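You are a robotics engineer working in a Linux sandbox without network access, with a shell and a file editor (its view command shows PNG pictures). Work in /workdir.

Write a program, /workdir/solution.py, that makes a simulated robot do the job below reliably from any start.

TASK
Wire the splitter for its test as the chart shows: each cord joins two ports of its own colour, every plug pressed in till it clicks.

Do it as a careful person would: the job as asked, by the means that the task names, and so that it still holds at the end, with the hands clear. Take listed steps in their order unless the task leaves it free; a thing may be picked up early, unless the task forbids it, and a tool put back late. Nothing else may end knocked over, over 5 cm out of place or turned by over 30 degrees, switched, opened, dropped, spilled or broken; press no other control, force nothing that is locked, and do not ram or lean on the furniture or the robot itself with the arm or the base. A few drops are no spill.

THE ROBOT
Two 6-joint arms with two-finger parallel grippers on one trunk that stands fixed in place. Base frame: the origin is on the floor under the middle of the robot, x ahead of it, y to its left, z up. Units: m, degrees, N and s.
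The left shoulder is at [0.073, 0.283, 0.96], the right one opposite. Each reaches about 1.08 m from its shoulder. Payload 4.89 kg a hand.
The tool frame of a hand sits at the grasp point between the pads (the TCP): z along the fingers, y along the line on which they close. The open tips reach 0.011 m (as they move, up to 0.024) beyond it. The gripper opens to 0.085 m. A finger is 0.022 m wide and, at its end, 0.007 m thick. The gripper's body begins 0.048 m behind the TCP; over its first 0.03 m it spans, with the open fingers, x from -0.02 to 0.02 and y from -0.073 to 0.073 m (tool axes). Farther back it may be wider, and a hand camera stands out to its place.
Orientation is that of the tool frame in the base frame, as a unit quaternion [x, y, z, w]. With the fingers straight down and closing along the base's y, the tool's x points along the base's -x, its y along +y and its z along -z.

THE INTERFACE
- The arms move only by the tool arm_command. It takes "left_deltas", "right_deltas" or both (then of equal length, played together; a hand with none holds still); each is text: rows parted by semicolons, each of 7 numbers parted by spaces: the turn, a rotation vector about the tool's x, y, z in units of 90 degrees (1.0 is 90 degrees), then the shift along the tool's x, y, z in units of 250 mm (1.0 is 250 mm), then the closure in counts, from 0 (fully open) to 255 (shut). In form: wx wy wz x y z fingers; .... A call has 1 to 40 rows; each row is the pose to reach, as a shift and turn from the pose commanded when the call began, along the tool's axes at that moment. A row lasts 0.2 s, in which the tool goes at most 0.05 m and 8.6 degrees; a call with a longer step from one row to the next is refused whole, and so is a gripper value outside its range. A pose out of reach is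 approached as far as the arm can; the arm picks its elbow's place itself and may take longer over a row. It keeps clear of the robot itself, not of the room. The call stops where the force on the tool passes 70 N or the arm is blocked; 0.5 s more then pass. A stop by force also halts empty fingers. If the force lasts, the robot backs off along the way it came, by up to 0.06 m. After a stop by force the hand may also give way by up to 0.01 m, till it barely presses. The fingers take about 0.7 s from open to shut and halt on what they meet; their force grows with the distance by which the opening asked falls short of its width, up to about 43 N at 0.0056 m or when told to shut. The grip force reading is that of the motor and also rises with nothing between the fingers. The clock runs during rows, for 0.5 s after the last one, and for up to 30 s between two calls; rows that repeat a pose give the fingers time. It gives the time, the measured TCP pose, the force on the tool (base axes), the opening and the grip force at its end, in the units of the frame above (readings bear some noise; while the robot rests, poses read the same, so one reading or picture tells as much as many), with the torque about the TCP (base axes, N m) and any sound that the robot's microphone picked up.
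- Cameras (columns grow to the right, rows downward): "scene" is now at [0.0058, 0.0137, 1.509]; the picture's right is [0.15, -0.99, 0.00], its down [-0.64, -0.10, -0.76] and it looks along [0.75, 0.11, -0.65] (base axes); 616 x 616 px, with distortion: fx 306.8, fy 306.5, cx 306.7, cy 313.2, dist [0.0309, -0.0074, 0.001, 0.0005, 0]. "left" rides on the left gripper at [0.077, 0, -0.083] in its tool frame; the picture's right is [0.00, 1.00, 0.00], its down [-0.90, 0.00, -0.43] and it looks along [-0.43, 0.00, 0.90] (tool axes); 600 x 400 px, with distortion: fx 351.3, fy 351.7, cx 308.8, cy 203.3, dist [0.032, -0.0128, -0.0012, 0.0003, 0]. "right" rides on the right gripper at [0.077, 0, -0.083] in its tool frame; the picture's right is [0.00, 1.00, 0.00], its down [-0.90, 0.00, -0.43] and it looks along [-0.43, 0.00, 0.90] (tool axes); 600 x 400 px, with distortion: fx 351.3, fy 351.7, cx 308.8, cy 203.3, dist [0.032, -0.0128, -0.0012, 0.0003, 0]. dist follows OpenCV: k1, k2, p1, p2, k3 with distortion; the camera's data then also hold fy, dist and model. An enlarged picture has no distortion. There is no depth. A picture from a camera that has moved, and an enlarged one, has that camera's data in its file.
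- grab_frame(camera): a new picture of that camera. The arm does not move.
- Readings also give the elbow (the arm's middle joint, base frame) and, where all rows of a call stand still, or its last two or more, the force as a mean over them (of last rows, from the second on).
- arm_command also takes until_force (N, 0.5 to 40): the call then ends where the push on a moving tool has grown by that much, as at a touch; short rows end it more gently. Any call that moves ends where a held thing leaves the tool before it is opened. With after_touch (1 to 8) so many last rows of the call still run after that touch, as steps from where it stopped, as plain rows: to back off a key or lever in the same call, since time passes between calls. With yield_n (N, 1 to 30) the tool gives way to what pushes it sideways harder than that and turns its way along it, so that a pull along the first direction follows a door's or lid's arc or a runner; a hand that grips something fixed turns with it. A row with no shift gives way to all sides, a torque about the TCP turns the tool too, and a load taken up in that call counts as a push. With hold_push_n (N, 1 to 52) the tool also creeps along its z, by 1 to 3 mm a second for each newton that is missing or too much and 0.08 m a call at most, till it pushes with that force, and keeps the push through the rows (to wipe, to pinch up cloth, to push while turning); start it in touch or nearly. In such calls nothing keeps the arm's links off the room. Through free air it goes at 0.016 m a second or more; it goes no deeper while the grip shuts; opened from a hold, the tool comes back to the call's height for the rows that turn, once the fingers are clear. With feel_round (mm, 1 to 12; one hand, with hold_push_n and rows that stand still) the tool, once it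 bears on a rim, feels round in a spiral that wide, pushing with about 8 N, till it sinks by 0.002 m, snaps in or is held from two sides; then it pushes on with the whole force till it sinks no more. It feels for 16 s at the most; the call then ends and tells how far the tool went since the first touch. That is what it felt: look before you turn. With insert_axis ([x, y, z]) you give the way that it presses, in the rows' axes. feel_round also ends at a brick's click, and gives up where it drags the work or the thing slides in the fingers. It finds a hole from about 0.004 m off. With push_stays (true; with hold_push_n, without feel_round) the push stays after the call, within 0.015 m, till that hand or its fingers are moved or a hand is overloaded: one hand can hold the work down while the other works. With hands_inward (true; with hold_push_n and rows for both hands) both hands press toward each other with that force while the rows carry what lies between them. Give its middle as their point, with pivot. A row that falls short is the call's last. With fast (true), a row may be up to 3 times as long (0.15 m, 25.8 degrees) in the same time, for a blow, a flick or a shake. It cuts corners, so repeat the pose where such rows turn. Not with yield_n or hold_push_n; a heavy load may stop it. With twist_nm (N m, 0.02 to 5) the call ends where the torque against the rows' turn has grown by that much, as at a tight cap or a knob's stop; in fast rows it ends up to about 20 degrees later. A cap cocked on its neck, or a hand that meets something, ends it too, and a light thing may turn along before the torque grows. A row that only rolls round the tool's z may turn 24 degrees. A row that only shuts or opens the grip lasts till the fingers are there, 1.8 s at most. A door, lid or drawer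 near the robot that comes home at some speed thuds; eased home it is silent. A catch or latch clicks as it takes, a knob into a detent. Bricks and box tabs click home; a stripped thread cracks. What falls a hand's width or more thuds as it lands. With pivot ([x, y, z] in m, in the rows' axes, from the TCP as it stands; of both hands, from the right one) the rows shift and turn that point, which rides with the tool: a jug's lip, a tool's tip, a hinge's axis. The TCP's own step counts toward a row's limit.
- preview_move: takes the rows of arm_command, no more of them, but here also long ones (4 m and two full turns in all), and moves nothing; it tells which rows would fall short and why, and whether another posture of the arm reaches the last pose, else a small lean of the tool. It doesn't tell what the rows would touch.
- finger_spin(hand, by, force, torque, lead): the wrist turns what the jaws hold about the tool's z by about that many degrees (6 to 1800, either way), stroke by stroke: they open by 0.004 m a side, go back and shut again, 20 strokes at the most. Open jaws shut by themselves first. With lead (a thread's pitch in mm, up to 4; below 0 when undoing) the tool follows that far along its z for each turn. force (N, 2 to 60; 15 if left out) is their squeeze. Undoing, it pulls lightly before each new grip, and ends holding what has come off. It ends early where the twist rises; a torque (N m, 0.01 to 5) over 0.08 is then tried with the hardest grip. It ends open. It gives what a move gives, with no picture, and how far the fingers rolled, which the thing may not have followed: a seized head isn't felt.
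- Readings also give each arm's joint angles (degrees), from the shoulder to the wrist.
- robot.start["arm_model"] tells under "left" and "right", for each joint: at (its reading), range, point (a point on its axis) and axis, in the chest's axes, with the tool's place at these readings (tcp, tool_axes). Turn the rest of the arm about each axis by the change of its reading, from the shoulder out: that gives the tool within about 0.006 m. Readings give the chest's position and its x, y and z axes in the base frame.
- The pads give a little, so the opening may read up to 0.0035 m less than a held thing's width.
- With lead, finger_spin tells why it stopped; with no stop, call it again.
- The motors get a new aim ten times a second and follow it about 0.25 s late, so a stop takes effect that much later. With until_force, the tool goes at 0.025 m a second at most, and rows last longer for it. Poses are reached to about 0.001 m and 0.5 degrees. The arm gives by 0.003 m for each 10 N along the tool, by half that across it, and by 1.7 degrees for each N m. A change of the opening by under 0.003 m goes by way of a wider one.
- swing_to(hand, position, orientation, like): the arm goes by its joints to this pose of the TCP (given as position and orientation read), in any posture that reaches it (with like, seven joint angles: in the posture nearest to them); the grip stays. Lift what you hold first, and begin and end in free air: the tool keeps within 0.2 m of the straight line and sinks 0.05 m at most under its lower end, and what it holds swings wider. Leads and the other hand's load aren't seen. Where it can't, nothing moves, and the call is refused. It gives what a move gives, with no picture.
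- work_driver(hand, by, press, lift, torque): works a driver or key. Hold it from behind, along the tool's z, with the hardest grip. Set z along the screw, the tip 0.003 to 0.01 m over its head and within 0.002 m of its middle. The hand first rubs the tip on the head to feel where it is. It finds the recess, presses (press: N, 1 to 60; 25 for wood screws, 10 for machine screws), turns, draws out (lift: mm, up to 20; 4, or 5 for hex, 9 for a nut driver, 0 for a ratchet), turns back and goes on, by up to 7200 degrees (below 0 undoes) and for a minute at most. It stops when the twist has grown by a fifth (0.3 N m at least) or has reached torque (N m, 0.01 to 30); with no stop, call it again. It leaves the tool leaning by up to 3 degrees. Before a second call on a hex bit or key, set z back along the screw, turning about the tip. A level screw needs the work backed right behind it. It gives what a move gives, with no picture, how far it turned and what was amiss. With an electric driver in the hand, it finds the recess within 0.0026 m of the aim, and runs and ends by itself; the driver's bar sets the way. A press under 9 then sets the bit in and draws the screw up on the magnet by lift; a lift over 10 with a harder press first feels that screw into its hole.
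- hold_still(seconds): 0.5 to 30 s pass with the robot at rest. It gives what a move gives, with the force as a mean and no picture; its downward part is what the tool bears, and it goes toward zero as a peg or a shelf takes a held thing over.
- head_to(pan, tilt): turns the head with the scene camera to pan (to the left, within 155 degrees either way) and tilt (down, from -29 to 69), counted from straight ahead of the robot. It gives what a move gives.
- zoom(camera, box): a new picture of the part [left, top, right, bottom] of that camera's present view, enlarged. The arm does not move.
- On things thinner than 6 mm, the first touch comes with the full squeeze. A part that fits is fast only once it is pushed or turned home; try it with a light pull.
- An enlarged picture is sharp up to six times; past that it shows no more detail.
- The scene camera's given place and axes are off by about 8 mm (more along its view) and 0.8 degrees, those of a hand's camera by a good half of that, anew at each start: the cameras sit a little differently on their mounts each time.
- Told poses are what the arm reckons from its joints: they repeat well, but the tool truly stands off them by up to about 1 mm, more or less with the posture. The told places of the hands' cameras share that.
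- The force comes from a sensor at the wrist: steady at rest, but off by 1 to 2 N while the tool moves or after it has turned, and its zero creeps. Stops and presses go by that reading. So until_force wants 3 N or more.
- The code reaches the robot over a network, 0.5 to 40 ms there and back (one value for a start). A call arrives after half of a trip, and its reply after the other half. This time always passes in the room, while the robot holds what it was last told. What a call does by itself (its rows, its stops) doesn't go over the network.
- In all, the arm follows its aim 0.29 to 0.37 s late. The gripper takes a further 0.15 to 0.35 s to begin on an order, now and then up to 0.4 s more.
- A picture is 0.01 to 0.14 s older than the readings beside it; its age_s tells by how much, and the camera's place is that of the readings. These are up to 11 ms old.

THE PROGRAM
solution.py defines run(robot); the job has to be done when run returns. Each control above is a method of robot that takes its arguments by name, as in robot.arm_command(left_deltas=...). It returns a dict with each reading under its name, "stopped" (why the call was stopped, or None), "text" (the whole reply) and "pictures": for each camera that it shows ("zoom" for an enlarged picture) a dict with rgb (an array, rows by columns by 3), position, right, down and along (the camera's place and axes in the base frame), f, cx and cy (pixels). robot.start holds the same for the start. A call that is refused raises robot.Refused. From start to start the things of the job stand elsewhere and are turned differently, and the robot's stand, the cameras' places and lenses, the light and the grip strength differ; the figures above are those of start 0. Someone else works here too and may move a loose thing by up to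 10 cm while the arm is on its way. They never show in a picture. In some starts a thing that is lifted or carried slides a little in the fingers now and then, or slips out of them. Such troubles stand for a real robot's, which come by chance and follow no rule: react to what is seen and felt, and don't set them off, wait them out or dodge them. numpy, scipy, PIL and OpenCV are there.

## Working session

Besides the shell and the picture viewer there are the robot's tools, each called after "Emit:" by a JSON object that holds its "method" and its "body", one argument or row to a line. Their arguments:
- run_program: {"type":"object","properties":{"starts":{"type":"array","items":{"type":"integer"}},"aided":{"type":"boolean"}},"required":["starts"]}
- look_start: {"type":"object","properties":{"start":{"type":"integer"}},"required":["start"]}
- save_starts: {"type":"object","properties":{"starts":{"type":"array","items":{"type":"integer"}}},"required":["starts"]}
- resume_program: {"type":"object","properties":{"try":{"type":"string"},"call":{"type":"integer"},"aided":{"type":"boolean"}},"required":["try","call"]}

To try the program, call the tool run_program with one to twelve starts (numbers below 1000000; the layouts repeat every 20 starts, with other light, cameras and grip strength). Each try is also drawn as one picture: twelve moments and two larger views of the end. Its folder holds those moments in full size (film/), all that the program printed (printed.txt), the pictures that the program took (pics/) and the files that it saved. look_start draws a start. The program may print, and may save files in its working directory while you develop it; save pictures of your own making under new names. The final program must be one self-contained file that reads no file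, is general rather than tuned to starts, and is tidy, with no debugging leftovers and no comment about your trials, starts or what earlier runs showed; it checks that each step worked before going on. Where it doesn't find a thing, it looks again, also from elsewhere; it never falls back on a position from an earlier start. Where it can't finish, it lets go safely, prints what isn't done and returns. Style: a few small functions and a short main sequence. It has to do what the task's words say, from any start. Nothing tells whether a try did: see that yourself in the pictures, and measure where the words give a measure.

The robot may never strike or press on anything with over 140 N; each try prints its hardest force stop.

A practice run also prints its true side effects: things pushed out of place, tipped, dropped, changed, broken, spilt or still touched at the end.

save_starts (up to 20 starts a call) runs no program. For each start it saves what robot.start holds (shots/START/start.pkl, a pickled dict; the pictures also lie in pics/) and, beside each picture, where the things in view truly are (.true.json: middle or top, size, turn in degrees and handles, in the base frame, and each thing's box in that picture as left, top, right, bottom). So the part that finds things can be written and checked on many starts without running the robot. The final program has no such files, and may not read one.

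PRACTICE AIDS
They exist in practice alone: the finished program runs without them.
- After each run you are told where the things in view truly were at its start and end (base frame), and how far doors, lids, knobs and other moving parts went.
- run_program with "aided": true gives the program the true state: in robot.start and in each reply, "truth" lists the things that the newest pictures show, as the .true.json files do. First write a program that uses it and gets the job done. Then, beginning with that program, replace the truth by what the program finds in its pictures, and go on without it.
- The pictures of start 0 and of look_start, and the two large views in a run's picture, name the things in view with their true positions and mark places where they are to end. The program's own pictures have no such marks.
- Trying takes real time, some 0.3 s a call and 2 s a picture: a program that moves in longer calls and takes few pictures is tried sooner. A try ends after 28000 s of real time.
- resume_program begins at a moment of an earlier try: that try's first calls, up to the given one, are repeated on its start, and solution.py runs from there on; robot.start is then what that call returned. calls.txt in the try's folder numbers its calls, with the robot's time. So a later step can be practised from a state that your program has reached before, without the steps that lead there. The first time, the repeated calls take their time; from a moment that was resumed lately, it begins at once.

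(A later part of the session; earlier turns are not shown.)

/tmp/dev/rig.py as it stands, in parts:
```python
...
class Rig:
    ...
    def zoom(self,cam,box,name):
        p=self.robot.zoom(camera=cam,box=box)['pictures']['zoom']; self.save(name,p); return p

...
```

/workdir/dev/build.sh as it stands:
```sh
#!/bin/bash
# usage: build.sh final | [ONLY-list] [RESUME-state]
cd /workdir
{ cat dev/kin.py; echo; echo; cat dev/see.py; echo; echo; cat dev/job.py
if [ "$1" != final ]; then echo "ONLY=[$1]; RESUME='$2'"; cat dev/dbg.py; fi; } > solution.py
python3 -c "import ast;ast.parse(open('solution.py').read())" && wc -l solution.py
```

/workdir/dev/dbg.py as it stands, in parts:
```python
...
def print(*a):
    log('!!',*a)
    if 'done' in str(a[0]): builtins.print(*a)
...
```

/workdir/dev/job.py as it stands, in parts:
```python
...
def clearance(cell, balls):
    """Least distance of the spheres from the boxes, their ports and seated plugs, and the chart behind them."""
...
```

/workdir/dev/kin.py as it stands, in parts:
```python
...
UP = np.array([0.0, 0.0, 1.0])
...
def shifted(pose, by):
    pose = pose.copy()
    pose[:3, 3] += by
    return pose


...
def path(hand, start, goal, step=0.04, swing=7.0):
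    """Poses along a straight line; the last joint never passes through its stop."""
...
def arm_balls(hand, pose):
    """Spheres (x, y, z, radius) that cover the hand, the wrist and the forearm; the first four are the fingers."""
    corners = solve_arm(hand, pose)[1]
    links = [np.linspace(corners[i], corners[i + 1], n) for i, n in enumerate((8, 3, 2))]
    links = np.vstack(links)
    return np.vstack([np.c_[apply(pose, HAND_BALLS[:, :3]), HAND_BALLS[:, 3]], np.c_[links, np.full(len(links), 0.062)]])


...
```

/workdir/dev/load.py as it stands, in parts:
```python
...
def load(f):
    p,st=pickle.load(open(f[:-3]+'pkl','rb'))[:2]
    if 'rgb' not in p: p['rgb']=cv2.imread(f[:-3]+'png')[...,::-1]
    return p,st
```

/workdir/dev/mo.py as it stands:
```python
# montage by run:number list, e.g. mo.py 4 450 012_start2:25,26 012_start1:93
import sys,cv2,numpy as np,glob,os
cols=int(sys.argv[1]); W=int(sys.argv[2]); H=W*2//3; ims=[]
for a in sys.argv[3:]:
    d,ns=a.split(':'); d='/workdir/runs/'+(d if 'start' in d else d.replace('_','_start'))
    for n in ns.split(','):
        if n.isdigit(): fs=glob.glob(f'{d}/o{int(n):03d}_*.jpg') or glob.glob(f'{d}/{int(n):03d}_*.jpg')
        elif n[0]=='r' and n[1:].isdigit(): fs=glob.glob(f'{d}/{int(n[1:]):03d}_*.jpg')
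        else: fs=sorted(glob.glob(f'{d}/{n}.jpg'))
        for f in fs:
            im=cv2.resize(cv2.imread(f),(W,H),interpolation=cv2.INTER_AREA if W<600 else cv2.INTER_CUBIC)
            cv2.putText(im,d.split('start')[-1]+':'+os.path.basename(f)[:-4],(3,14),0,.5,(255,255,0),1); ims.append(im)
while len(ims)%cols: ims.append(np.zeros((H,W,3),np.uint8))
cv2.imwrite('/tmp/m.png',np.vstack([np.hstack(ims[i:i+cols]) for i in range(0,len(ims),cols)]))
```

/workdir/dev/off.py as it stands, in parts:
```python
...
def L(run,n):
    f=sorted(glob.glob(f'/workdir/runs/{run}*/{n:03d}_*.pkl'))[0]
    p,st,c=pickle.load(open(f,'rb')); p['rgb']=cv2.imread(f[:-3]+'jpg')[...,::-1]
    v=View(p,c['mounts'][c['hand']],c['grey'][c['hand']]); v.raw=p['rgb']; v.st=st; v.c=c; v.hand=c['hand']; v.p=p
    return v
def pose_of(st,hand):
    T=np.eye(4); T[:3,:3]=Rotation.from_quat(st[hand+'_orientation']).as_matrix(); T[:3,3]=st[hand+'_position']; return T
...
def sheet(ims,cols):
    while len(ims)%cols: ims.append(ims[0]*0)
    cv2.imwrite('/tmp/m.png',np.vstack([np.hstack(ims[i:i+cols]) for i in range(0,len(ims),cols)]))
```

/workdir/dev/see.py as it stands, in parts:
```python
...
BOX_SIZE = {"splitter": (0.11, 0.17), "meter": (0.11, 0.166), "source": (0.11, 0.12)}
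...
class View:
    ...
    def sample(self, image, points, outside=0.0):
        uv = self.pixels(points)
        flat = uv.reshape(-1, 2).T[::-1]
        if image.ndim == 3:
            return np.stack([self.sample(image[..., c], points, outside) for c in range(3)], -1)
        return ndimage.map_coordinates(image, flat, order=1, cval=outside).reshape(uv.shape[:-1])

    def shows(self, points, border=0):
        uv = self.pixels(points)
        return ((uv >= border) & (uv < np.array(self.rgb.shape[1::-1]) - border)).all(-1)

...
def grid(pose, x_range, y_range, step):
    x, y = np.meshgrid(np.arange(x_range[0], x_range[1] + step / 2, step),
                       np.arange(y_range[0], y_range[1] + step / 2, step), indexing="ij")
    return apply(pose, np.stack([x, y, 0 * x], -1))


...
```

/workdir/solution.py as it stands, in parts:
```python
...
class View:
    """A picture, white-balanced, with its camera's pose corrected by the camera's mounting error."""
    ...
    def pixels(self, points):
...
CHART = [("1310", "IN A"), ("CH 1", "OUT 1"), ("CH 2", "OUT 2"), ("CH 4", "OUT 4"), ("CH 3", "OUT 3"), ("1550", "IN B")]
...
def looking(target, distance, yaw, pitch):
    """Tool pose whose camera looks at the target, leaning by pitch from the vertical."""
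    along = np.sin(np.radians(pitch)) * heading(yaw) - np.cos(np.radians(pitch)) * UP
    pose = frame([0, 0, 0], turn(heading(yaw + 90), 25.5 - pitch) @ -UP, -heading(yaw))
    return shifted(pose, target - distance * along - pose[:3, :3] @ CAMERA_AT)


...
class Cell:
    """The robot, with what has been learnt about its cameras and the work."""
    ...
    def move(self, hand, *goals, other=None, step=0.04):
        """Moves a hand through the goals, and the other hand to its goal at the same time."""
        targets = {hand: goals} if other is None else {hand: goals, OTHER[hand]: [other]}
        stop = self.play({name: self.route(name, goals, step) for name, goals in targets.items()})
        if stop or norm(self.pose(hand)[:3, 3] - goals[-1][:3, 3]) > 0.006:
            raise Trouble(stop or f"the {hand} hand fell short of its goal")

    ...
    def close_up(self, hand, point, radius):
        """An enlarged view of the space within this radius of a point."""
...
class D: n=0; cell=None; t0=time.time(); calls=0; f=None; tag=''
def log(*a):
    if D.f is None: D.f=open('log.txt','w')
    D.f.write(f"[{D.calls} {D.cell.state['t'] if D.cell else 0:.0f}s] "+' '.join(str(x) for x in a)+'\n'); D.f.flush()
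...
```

View /tmp/m.png

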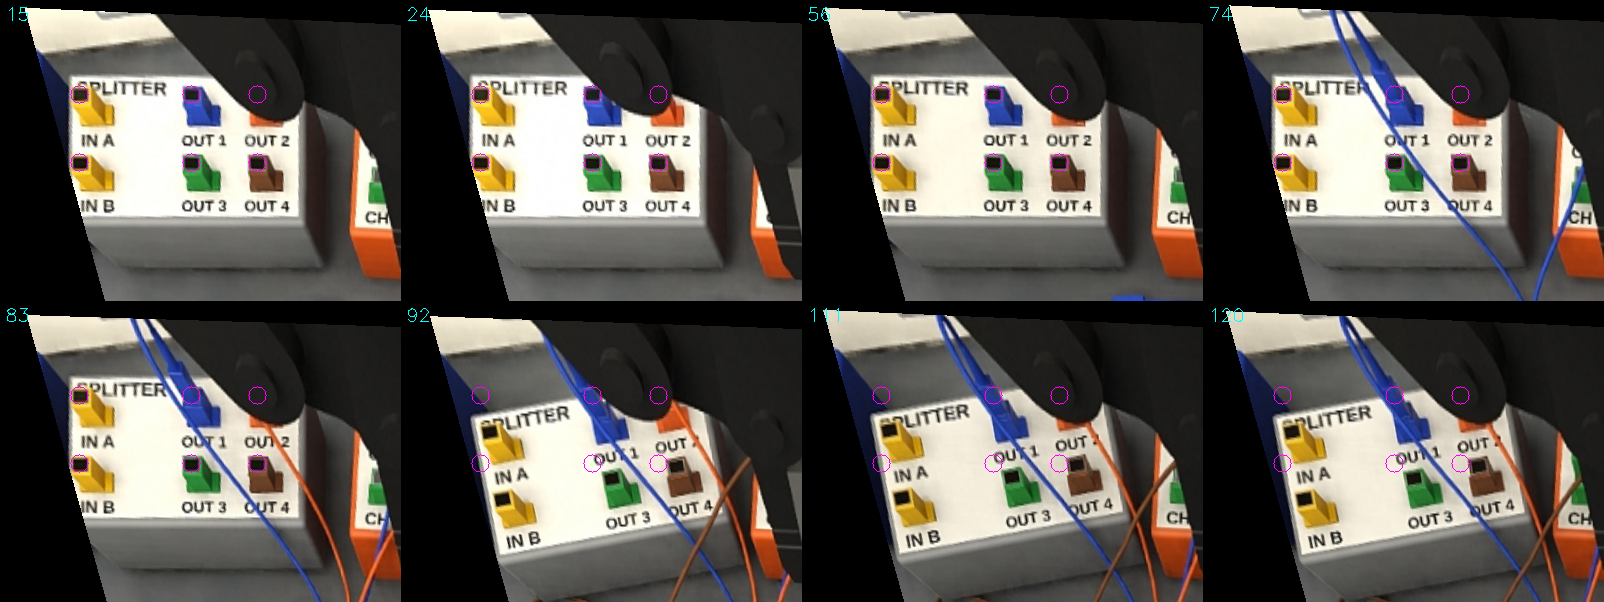

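```bash
cd /workdir; sed -n '/^\[270 /,/^\[299 /p' runs/012_start1/log.txt | cut -c1-170; python3 dev/mo.py 4 450 012_1:82,84,85,86,87,88,89,91; sed -n '270,300p' runs/012_start1/calls.txt | cut -c1-150 | head -5; ls runs/012_start1/film
```

```text
[270 417s] ===== CH 4 real 464
[273 419s]  plugs ['0.99(742.3,56.4,745.0)', '0.99(776.8,47.4,745.0)']
[273 419s]  grasp right -1.50 (738.6,38.8,766.5) z[ 0.  0. -1.]
[275 424s]   fit 084_CH4_study_plug_r 1.00 (1.0,0.1,-0.0) [-0. -1.  0.] (737.4,37.9,745.1) z[0.23 0.97 0.  ]
[277 425s]   fit 085_CH4_study_plug_r 0.98 (0.0,0.4,-0.6) [ 0. -1.  1.] (737.4,38.2,745.5) z[ 0.23  0.97 -0.  ]
[281 431s]  picked 0.0083 (0.8,0.0,20.7) z[-1. -0. -0.]
[281 431s]  plan giver (730.7,-73.8,910.0) z[-0.49  0.73 -0.47] plug (720.0,-59.1,900.0) z[0.66 0.66 0.34] x [ 0.56 -0.14 -0.81]
[284 438s]   fit 086_CH4_hand_over_l 0.81 (-0.1,0.1,-1.6) [ 0. -0.  0.] (718.8,-60.1,899.5) z[0.67 0.66 0.34]
[290 443s]   fit 088_CH4_inspect_hold_r 0.73 (-0.8,0.1,1.9) [-1.  0. -0.] (719.6,-58.7,900.7) z[0.66 0.67 0.34]
[290 443s]  hold 0.01 tool in plug (-5.7,-0.2,40.8) z[ 0.5   0.01 -0.87]
[293 451s]   fit 089_CH4_press_in_l 0.69 (-0.3,-0.3,-2.4) [-0.  1.  0.] (867.8,-156.5,822.8) z[0.01 0.01 1.  ]
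[293 451s]   mouth 089_CH4_press_in_l (-0.3,0.3,0.0)
[295 452s]    cmd ['left_deltas'] stopped in row 3 (left hand): it sank and bears again, or is held from two sides; the commanded pose is now the measured one HEARD snap 
[298 459s]   fit 090_CH4_height_in_port_l 0.41 (0.0,0.1,-0.5) [-0. -0. -0.] (868.5,-155.8,793.0) z[-0.  0.  1.]
[298 459s]  height -0.5
[299 460s] ===== OUT 4 real 527
270 416.7 s arm_command
271 419.0 s arm_command
272 419.1 s grab_frame
273 419.6 s grab_frame
274 423.7 s arm_command
00_0s.png
01_41s.png
02_90s.png
03_134s.png
04_190s.png
05_305s.png
06_424s.png
07_650s.png
08_763s.png
09_895s.png
10_1111s.png
11_1251s.png
```

View /tmp/m.png

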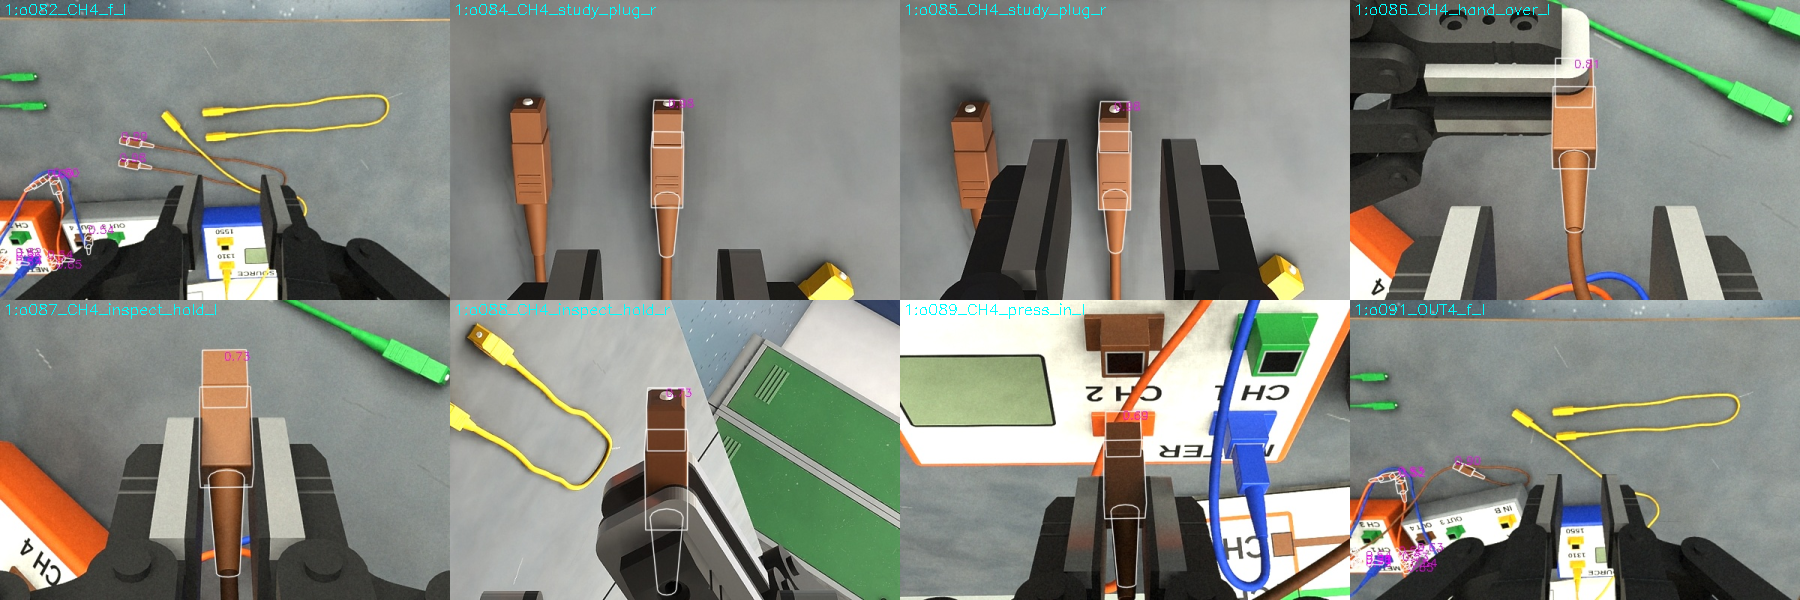

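```bash
cd /workdir; dev/build.sh 3 /workdir/runs/012_start1/state_270.pkl; cat >> solution.py <<'EOF'
CHART[3]=("CH 4",)
_play=Cell.play
def play(self,routes,**o):
    r=_play(self,routes,**o)
    log('   F',list(routes),self.state['left_force'],self.state['right_force'])
    if max(map(len,routes.values()))>3:
        v=View(pickle.load(open('first.pkl','rb'))['pictures']['scene']); c=v.pixels([0.83,0.08,0.77])
        p=self.robot.zoom(camera='scene',box=[int(x) for x in np.r_[c-[70,70],c+[70,70]]])['pictures']['zoom']
        cv2.imwrite(f's{D.calls}.jpg',p['rgb'][...,::-1])
    return r
Cell.play=play
EOF
```

```text
1048 solution.py
```

Emit:
{"method": "resume_program", "body": {
  "try": "012_start1",
  "call": 270
}}

```text
start 1: the program ran to its end; ended at 470 s after 46 calls; force stops 0; side effects: none; picture: runs/013_start1/film.png
truly, at the start (base frame, m): yellow test cord middle [0.63, 0.299, 0.742]; yellow test plug middle [0.632, 0.171, 0.745], turned 100.0 degrees; yellow test plug middle [0.668, 0.177, 0.745], turned 92.0 degrees; yellow test cord middle [0.704, 0.303, 0.742]; yellow test plug middle [0.697, 0.175, 0.745], turned 96.0 degrees; yellow test plug middle [0.733, 0.178, 0.745], turned 88.0 degrees; blue test cord middle [0.774, -0.187, 0.742]; blue test plug middle [0.769, -0.059, 0.745], turned 85.0 degrees; blue test plug middle [0.804, -0.063, 0.745], turned 77.0 degrees; orange test cord middle [0.604, -0.059, 0.741]; orange test plug middle [0.639, 0.064, 0.745], turned -18.0 degrees; orange test plug middle [0.672, 0.05, 0.745], turned -11.0 degrees; green test cord middle [0.677, -0.201, 0.742]; green test plug middle [0.656, -0.075, 0.745], turned 92.0 degrees; green test plug middle [0.692, -0.074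, 0.745], turned 84.0 degrees; brown test cord middle [0.789, 0.179, 0.742]
truly, at the end (base frame, m): yellow test cord middle [0.845, 0.233, 0.777]; yellow test plug middle [0.93, 0.184, 0.813], turned -87.0 degrees; yellow test plug middle [0.714, 0.118, 0.744], turned -40.0 degrees; yellow test cord middle [0.705, 0.303, 0.742]; yellow test plug middle [0.698, 0.175, 0.745], turned 141.0 degrees; yellow test plug middle [0.733, 0.178, 0.745], turned 154.0 degrees; blue test cord middle [0.852, -0.068, 0.802]; blue test plug middle [0.917, -0.109, 0.813], turned -90.0 degrees; blue test plug middle [0.909, 0.022, 0.813], turned 103.0 degrees; orange test cord middle [0.863, -0.097, 0.802]; orange test plug middle [0.917, -0.155, 0.813], turned -90.0 degrees; orange test plug middle [0.919, -0.023, 0.813], turned 103.0 degrees; green test cord middle [0.677, -0.201, 0.742]; green test plug middle [0.656, -0.075, 0.745], turned 8.0 degrees; green test plug middle [0.692, -0.074, 0.745], turned -2.0 degrees; brown test cord middle [0.814, 0.001, 0.783]
not done: ['1550', 'CH 3', 'IN A', 'IN B', 'OUT 3', 'OUT 4']
```

```bash
cd /workdir; grep -E ' F ' runs/013_start1/log.txt | cut -c1-110; ls runs/013_start1/s*.jpg | xargs -n1 basename | tr '\n' ' '; python3 - <<'EOF'
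import cv2,glob,numpy as np,os
ims=[]
for f in sorted(glob.glob('/workdir/runs/013_start1/s[0-9]*.jpg'))[1:13]:
    im=cv2.resize(cv2.imread(f),(430,430)); cv2.putText(im,os.path.basename(f),(3,16),0,.6,(0,0,255),2); ims.append(im)
while len(ims)%4: ims.append(ims[0]*0)
cv2.imwrite('/tmp/m.png',np.vstack([np.hstack(ims[i:i+4]) for i in range(0,len(ims),4)]))
EOF
```

```text
[271 420s]    F ['left', 'right'] [0.9, 2.9, 0.0] [-1.4, 0.9, 0.8]
[275 426s]    F ['right', 'left'] [0.6, 2.7, -0.2] [1.2, -1.7, -1.3]
[278 427s]    F ['right'] [0.7, 3.1, 0.0] [0.8, -1.2, -1.5]
[280 428s]    F ['right'] [1.1, 3.0, 0.2] [1.3, -1.6, -1.7]
[281 430s]    F ['right'] [0.7, 2.7, 0.0] [0.2, 0.3, -0.1]
[282 431s]    F ['right'] [0.6, 2.8, -0.3] [-0.1, -0.1, -0.7]
[283 433s]    F ['right'] [0.8, 2.6, 0.1] [-0.2, 0.4, -0.9]
[285 436s]    F ['right'] [0.5, 3.1, 0.7] [-4.1, -0.2, -1.8]
[287 439s]    F ['left'] [2.7, 4.7, 1.9] [-4.8, -0.7, -1.7]
[290 441s]    F ['left'] [2.0, 4.8, 2.0] [-4.3, -0.5, -1.9]
[292 442s]    F ['left'] [2.4, 5.0, 1.8] [-4.5, -0.4, -2.0]
[293 444s]    F ['right'] [2.5, 5.0, 1.8] [-4.5, -0.5, -1.8]
[294 445s]    F ['right'] [2.3, 4.3, 1.8] [-4.8, 0.5, -2.2]
[298 449s]    F ['right'] [2.6, 5.2, 2.4] [-2.6, 3.0, 2.0]
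[300 453s]    F ['left'] [0.9, 2.9, -1.1] [-3.4, 2.5, 2.1]
[303 454s]    F ['left'] [0.2, 1.9, -0.4] [-3.1, 2.5, 2.5]
[304 458s]    F ['left'] [0.9, 2.4, 0.6] [-3.0, 2.9, 1.9]
[305 460s]    F ['left'] [0.9, 2.8, -0.6] [-3.0, 2.9, 2.1]
[306 461s]    F ['left'] [0.4, 2.2, -0.3] [-3.2, 2.7, 2.4]
[309 463s]    F ['left'] [0.8, 2.5, -0.9] [-2.7, 2.7, 1.8]
[310 464s]    F ['right'] [0.4, 2.1, -1.1] [-2.6, 2.6, 1.8]
[311 465s]    F ['right'] [0.8, 1.9, -0.6] [-2.8, 3.0, 2.7]
[313 466s]    F ['left'] [0.6, 2.3, -0.8] [-2.9, 2.7, 2.4]
[314 470s]    F ['left'] [1.1, 2.2, 0.5] [-3.4, 2.7, 1.6]
s272.jpg s276.jpg s284.jpg s286.jpg s288.jpg s291.jpg s295.jpg s299.jpg s301.jpg s307.jpg s312.jpg s315.jpg 
```

View /tmp/m.png

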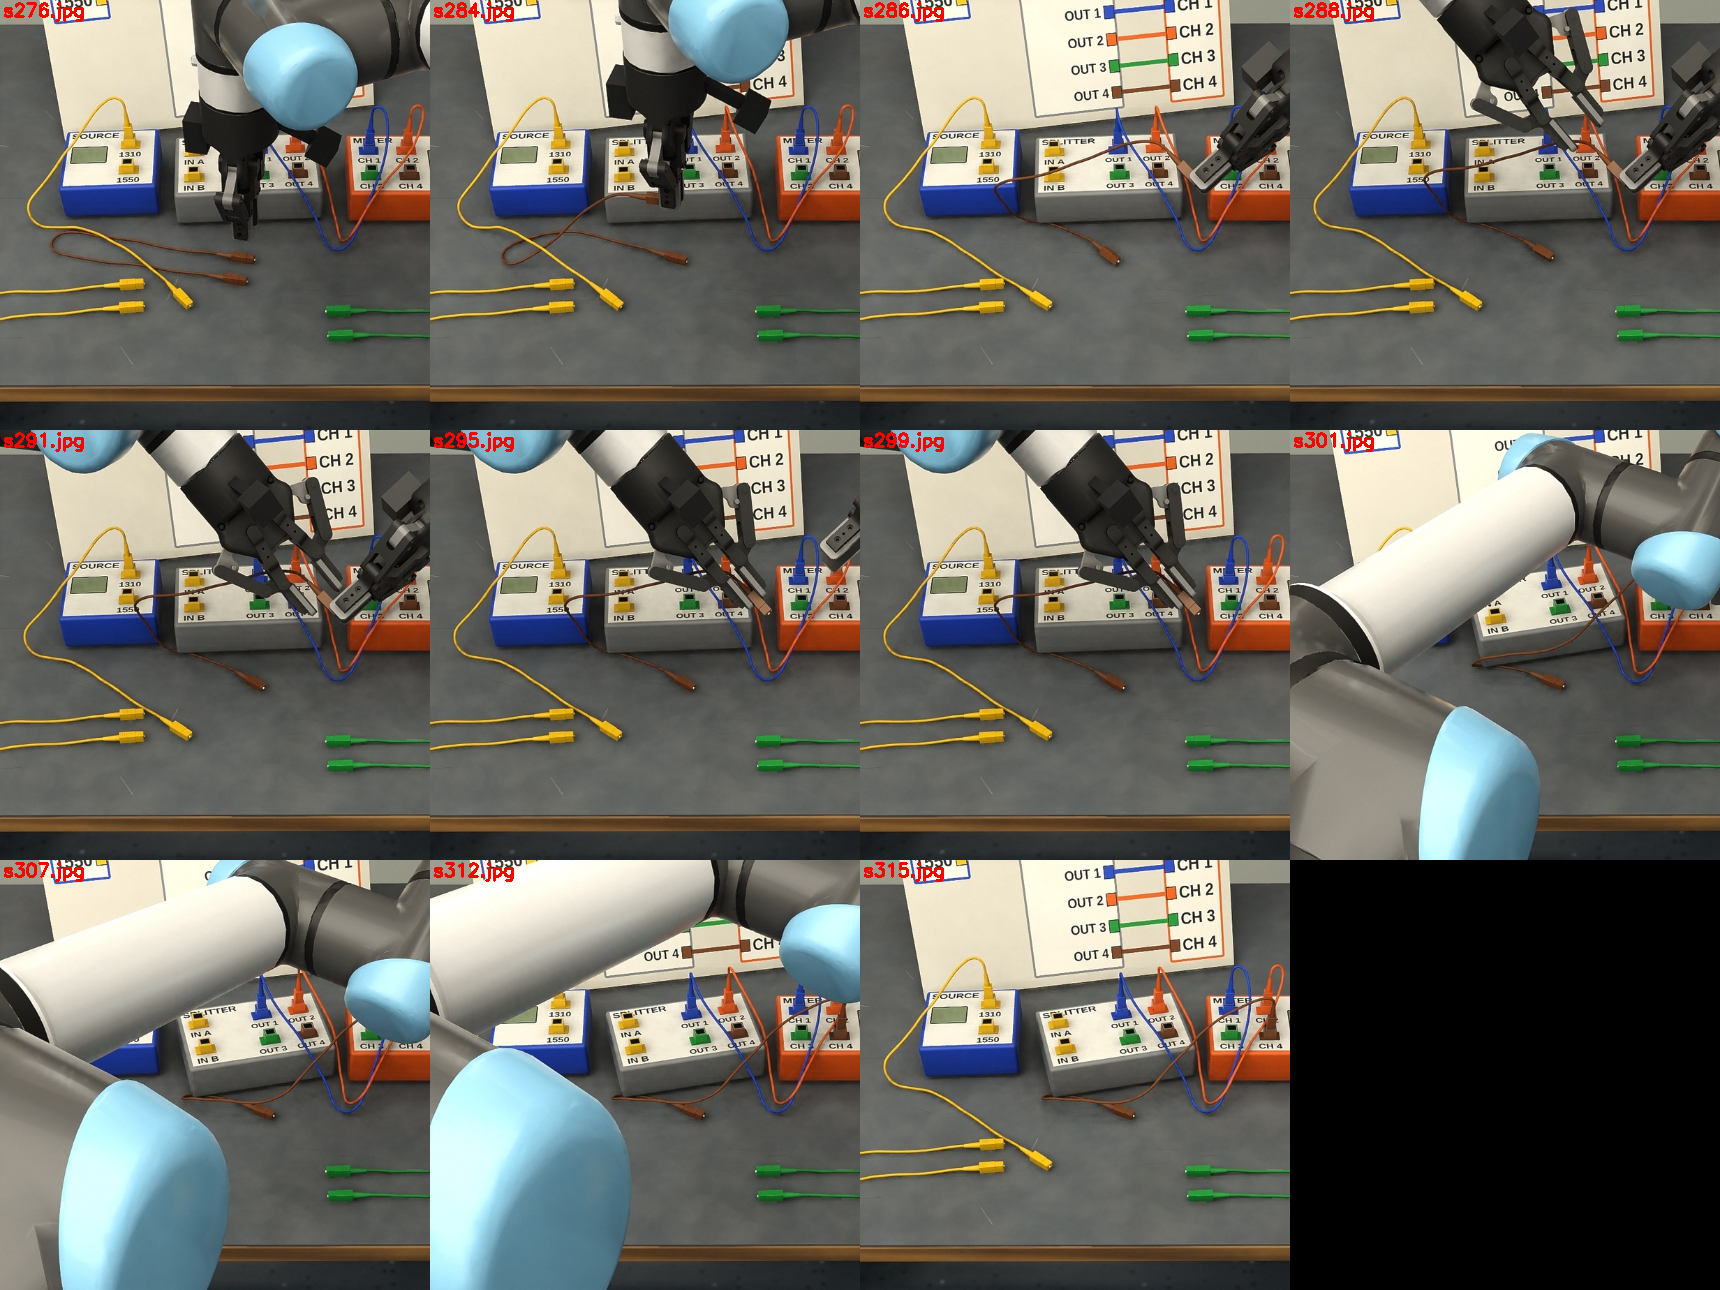

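```bash
cd /workdir; dev/build.sh 3 /workdir/runs/012_start1/state_270.pkl; cat >> solution.py <<'EOF'
def _run(robot):
    cell=Cell(robot); t=np.array([0.815,0.105,0.745])
    for yaw,pitch in ((-10,78),(-45,70)):
        cell.move('left',looking(t,0.3,yaw,40),looking(t,0.22,yaw,pitch)); cell.close_up('left',t,0.04)
EOF
```

```text
1048 solution.py
```

Emit:
{"method": "resume_program", "body": {
  "try": "013_start1",
  "call": 315
}}

```text
start 1: the program ran to its end; ended at 478 s after 5 calls; force stops 0; side effects: none; picture: runs/014_start1/film.png
truly, at the start (base frame, m): yellow test cord middle [0.63, 0.299, 0.742]; yellow test plug middle [0.632, 0.171, 0.745], turned 100.0 degrees; yellow test plug middle [0.668, 0.177, 0.745], turned 92.0 degrees; yellow test cord middle [0.704, 0.303, 0.742]; yellow test plug middle [0.697, 0.175, 0.745], turned 96.0 degrees; yellow test plug middle [0.733, 0.178, 0.745], turned 88.0 degrees; blue test cord middle [0.774, -0.187, 0.742]; blue test plug middle [0.769, -0.059, 0.745], turned 85.0 degrees; blue test plug middle [0.804, -0.063, 0.745], turned 77.0 degrees; orange test cord middle [0.604, -0.059, 0.741]; orange test plug middle [0.639, 0.064, 0.745], turned -18.0 degrees; orange test plug middle [0.672, 0.05, 0.745], turned -11.0 degrees; green test cord middle [0.677, -0.201, 0.742]; green test plug middle [0.656, -0.075, 0.745], turned 92.0 degrees; green test plug middle [0.692, -0.074, 0.745], turned 84.0 degrees; brown test cord middle [0.789, 0.179, 0.742]
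truly, at the end (base frame, m): yellow test cord middle [0.845, 0.233, 0.777]; yellow test plug middle [0.93, 0.184, 0.813], turned -87.0 degrees; yellow test plug middle [0.714, 0.118, 0.744], turned -40.0 degrees; yellow test cord middle [0.705, 0.303, 0.742]; yellow test plug middle [0.698, 0.175, 0.745], turned 141.0 degrees; yellow test plug middle [0.733, 0.178, 0.745], turned 154.0 degrees; blue test cord middle [0.852, -0.068, 0.802]; blue test plug middle [0.917, -0.109, 0.813], turned -90.0 degrees; blue test plug middle [0.909, 0.022, 0.813], turned 103.0 degrees; orange test cord middle [0.863, -0.097, 0.802]; orange test plug middle [0.917, -0.155, 0.813], turned -90.0 degrees; orange test plug middle [0.919, -0.023, 0.813], turned 103.0 degrees; green test cord middle [0.677, -0.201, 0.742]; green test plug middle [0.656, -0.075, 0.745], turned 8.0 degrees; green test plug middle [0.692, -0.074, 0.745], turned -2.0 degrees; brown test cord middle [0.814, 0.001, 0.783]
```

```bash
cd /workdir; cat runs/014*/log.txt | cut -c1-200 | tail -5; python3 dev/mo.py 2 750 014_1:0,1
```

```text
[274 477s] real 49
```

View /tmp/m.png

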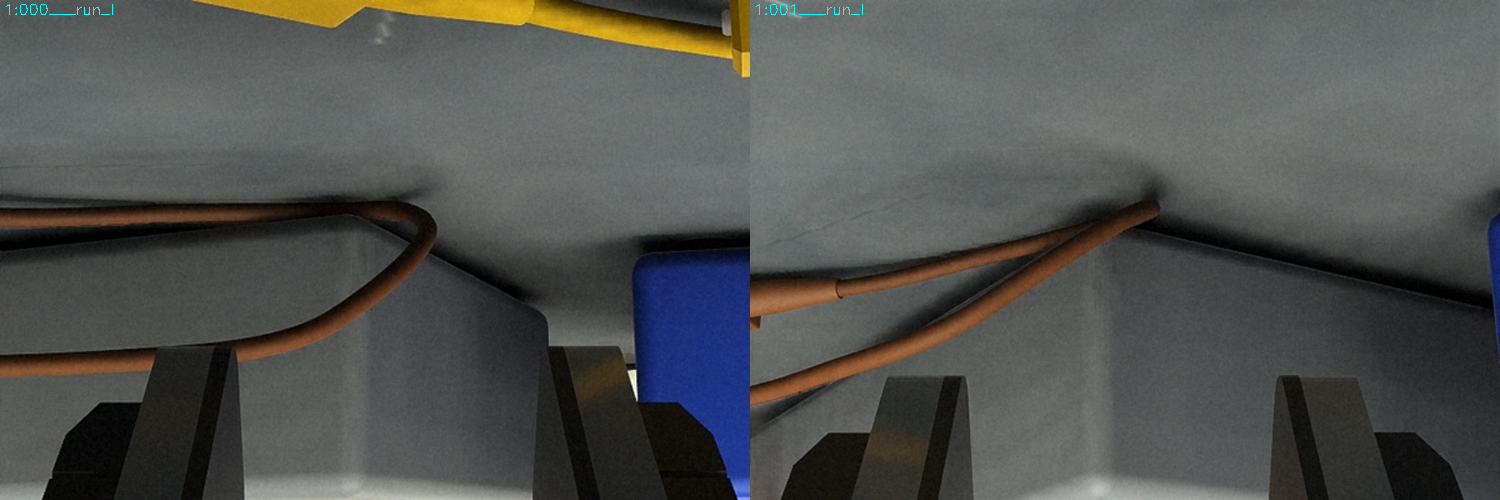

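```bash
cd /workdir
cat > /tmp/t.py <<'EOF'
exec(open('/workdir/dev/off.py').read())
v=L('013_start1',6); v2=L('013_start1',7); print(v.st['t'],v2.st['t'])
class C: pass
c=C(); c.boxes=v.c['boxes']; c.seated=v.c['seated']
a,b=pose_of(v.st,'left'),pose_of(v2.st,'left'); via=shifted(b,[-.05,0,.088])
P=path('left',a,via,0.03); print('clearance on the way',[round(clearance(c,arm_balls('left',p)),3) for p in P[::2]])
ims=[]
V=[L('012_start0',n) for n in range(2,14)]; B=L('012_start0',14).c['boxes']; M=L('012_start0',14).c['mounts']
for box in BOX_SIZE:
  for z in (0.788,0.790,0.792):
    G=grid(shifted(B[box],(z-B[box][2,3])*UP),(-.07,.07),(-.1,.1),.0005)[::-1,::-1]; acc=0;n=0
    for v in V:
        w=View(v.p,M[v.hand],v.c['grey'][v.hand]); rgb=w.sample(w.rgb,G); ok=(w.shows(G)&(rgb.max(2)>.5))[...,None]; acc=acc+rgb*ok; n=n+ok
    im=acc/np.maximum(n,1); ims.append(np.clip(im*85,0,255).astype(np.uint8)[...,::-1])
    m=im.min(2); px=np.median(m[:,60:-60] if box!='source' else m[:,110:-110],1); py=np.median(m[60:-60],0)
    gx,gy=np.diff(px),np.diff(py); print(box,z,70-(gx[:60].argmax()+.5)/2,70-(gx[-60:].argmin()+len(gx)-60+.5)/2,100-(gy[:120].argmax()+.5)/2,100-(gy[-120:].argmin()+len(gy)-120+.5)/2,'white',px[140].round(2),'sharp',gx.max().round(2),gx.min().round(2))
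sheet(ims,3)
EOF
python3 /tmp/t.py
```

```text
445.1 452.9
clearance on the way [np.float64(0.145), np.float64(0.137), np.float64(0.133), np.float64(0.133), np.float64(0.126), np.float64(0.12)]
splitter 0.788 53.25 -48.75 73.75 -83.25 white 2.36 sharp 0.3 -0.47
splitter 0.79 52.25 -49.25 65.25 -81.75 white 2.37 sharp 0.28 -0.32
splitter 0.792 51.25 -49.25 84.75 -51.75 white 2.25 sharp 0.21 -0.24
meter 0.788 53.75 -48.75 76.75 -77.25 white 2.38 sharp 0.46 -0.5
meter 0.79 52.25 -49.25 76.25 -77.25 white 2.38 sharp 0.38 -0.43
meter 0.792 51.75 -49.75 74.25 -77.25 white 2.06 sharp 0.19 -0.28
source 0.788 53.25 -48.75 51.25 -55.25 white 2.32 sharp 0.73 -0.97
source 0.79 51.75 -49.75 50.25 -54.75 white 2.32 sharp 0.53 -0.6
source 0.792 50.25 -51.25 49.25 -56.75 white 1.72 sharp 0.28 -0.39
```

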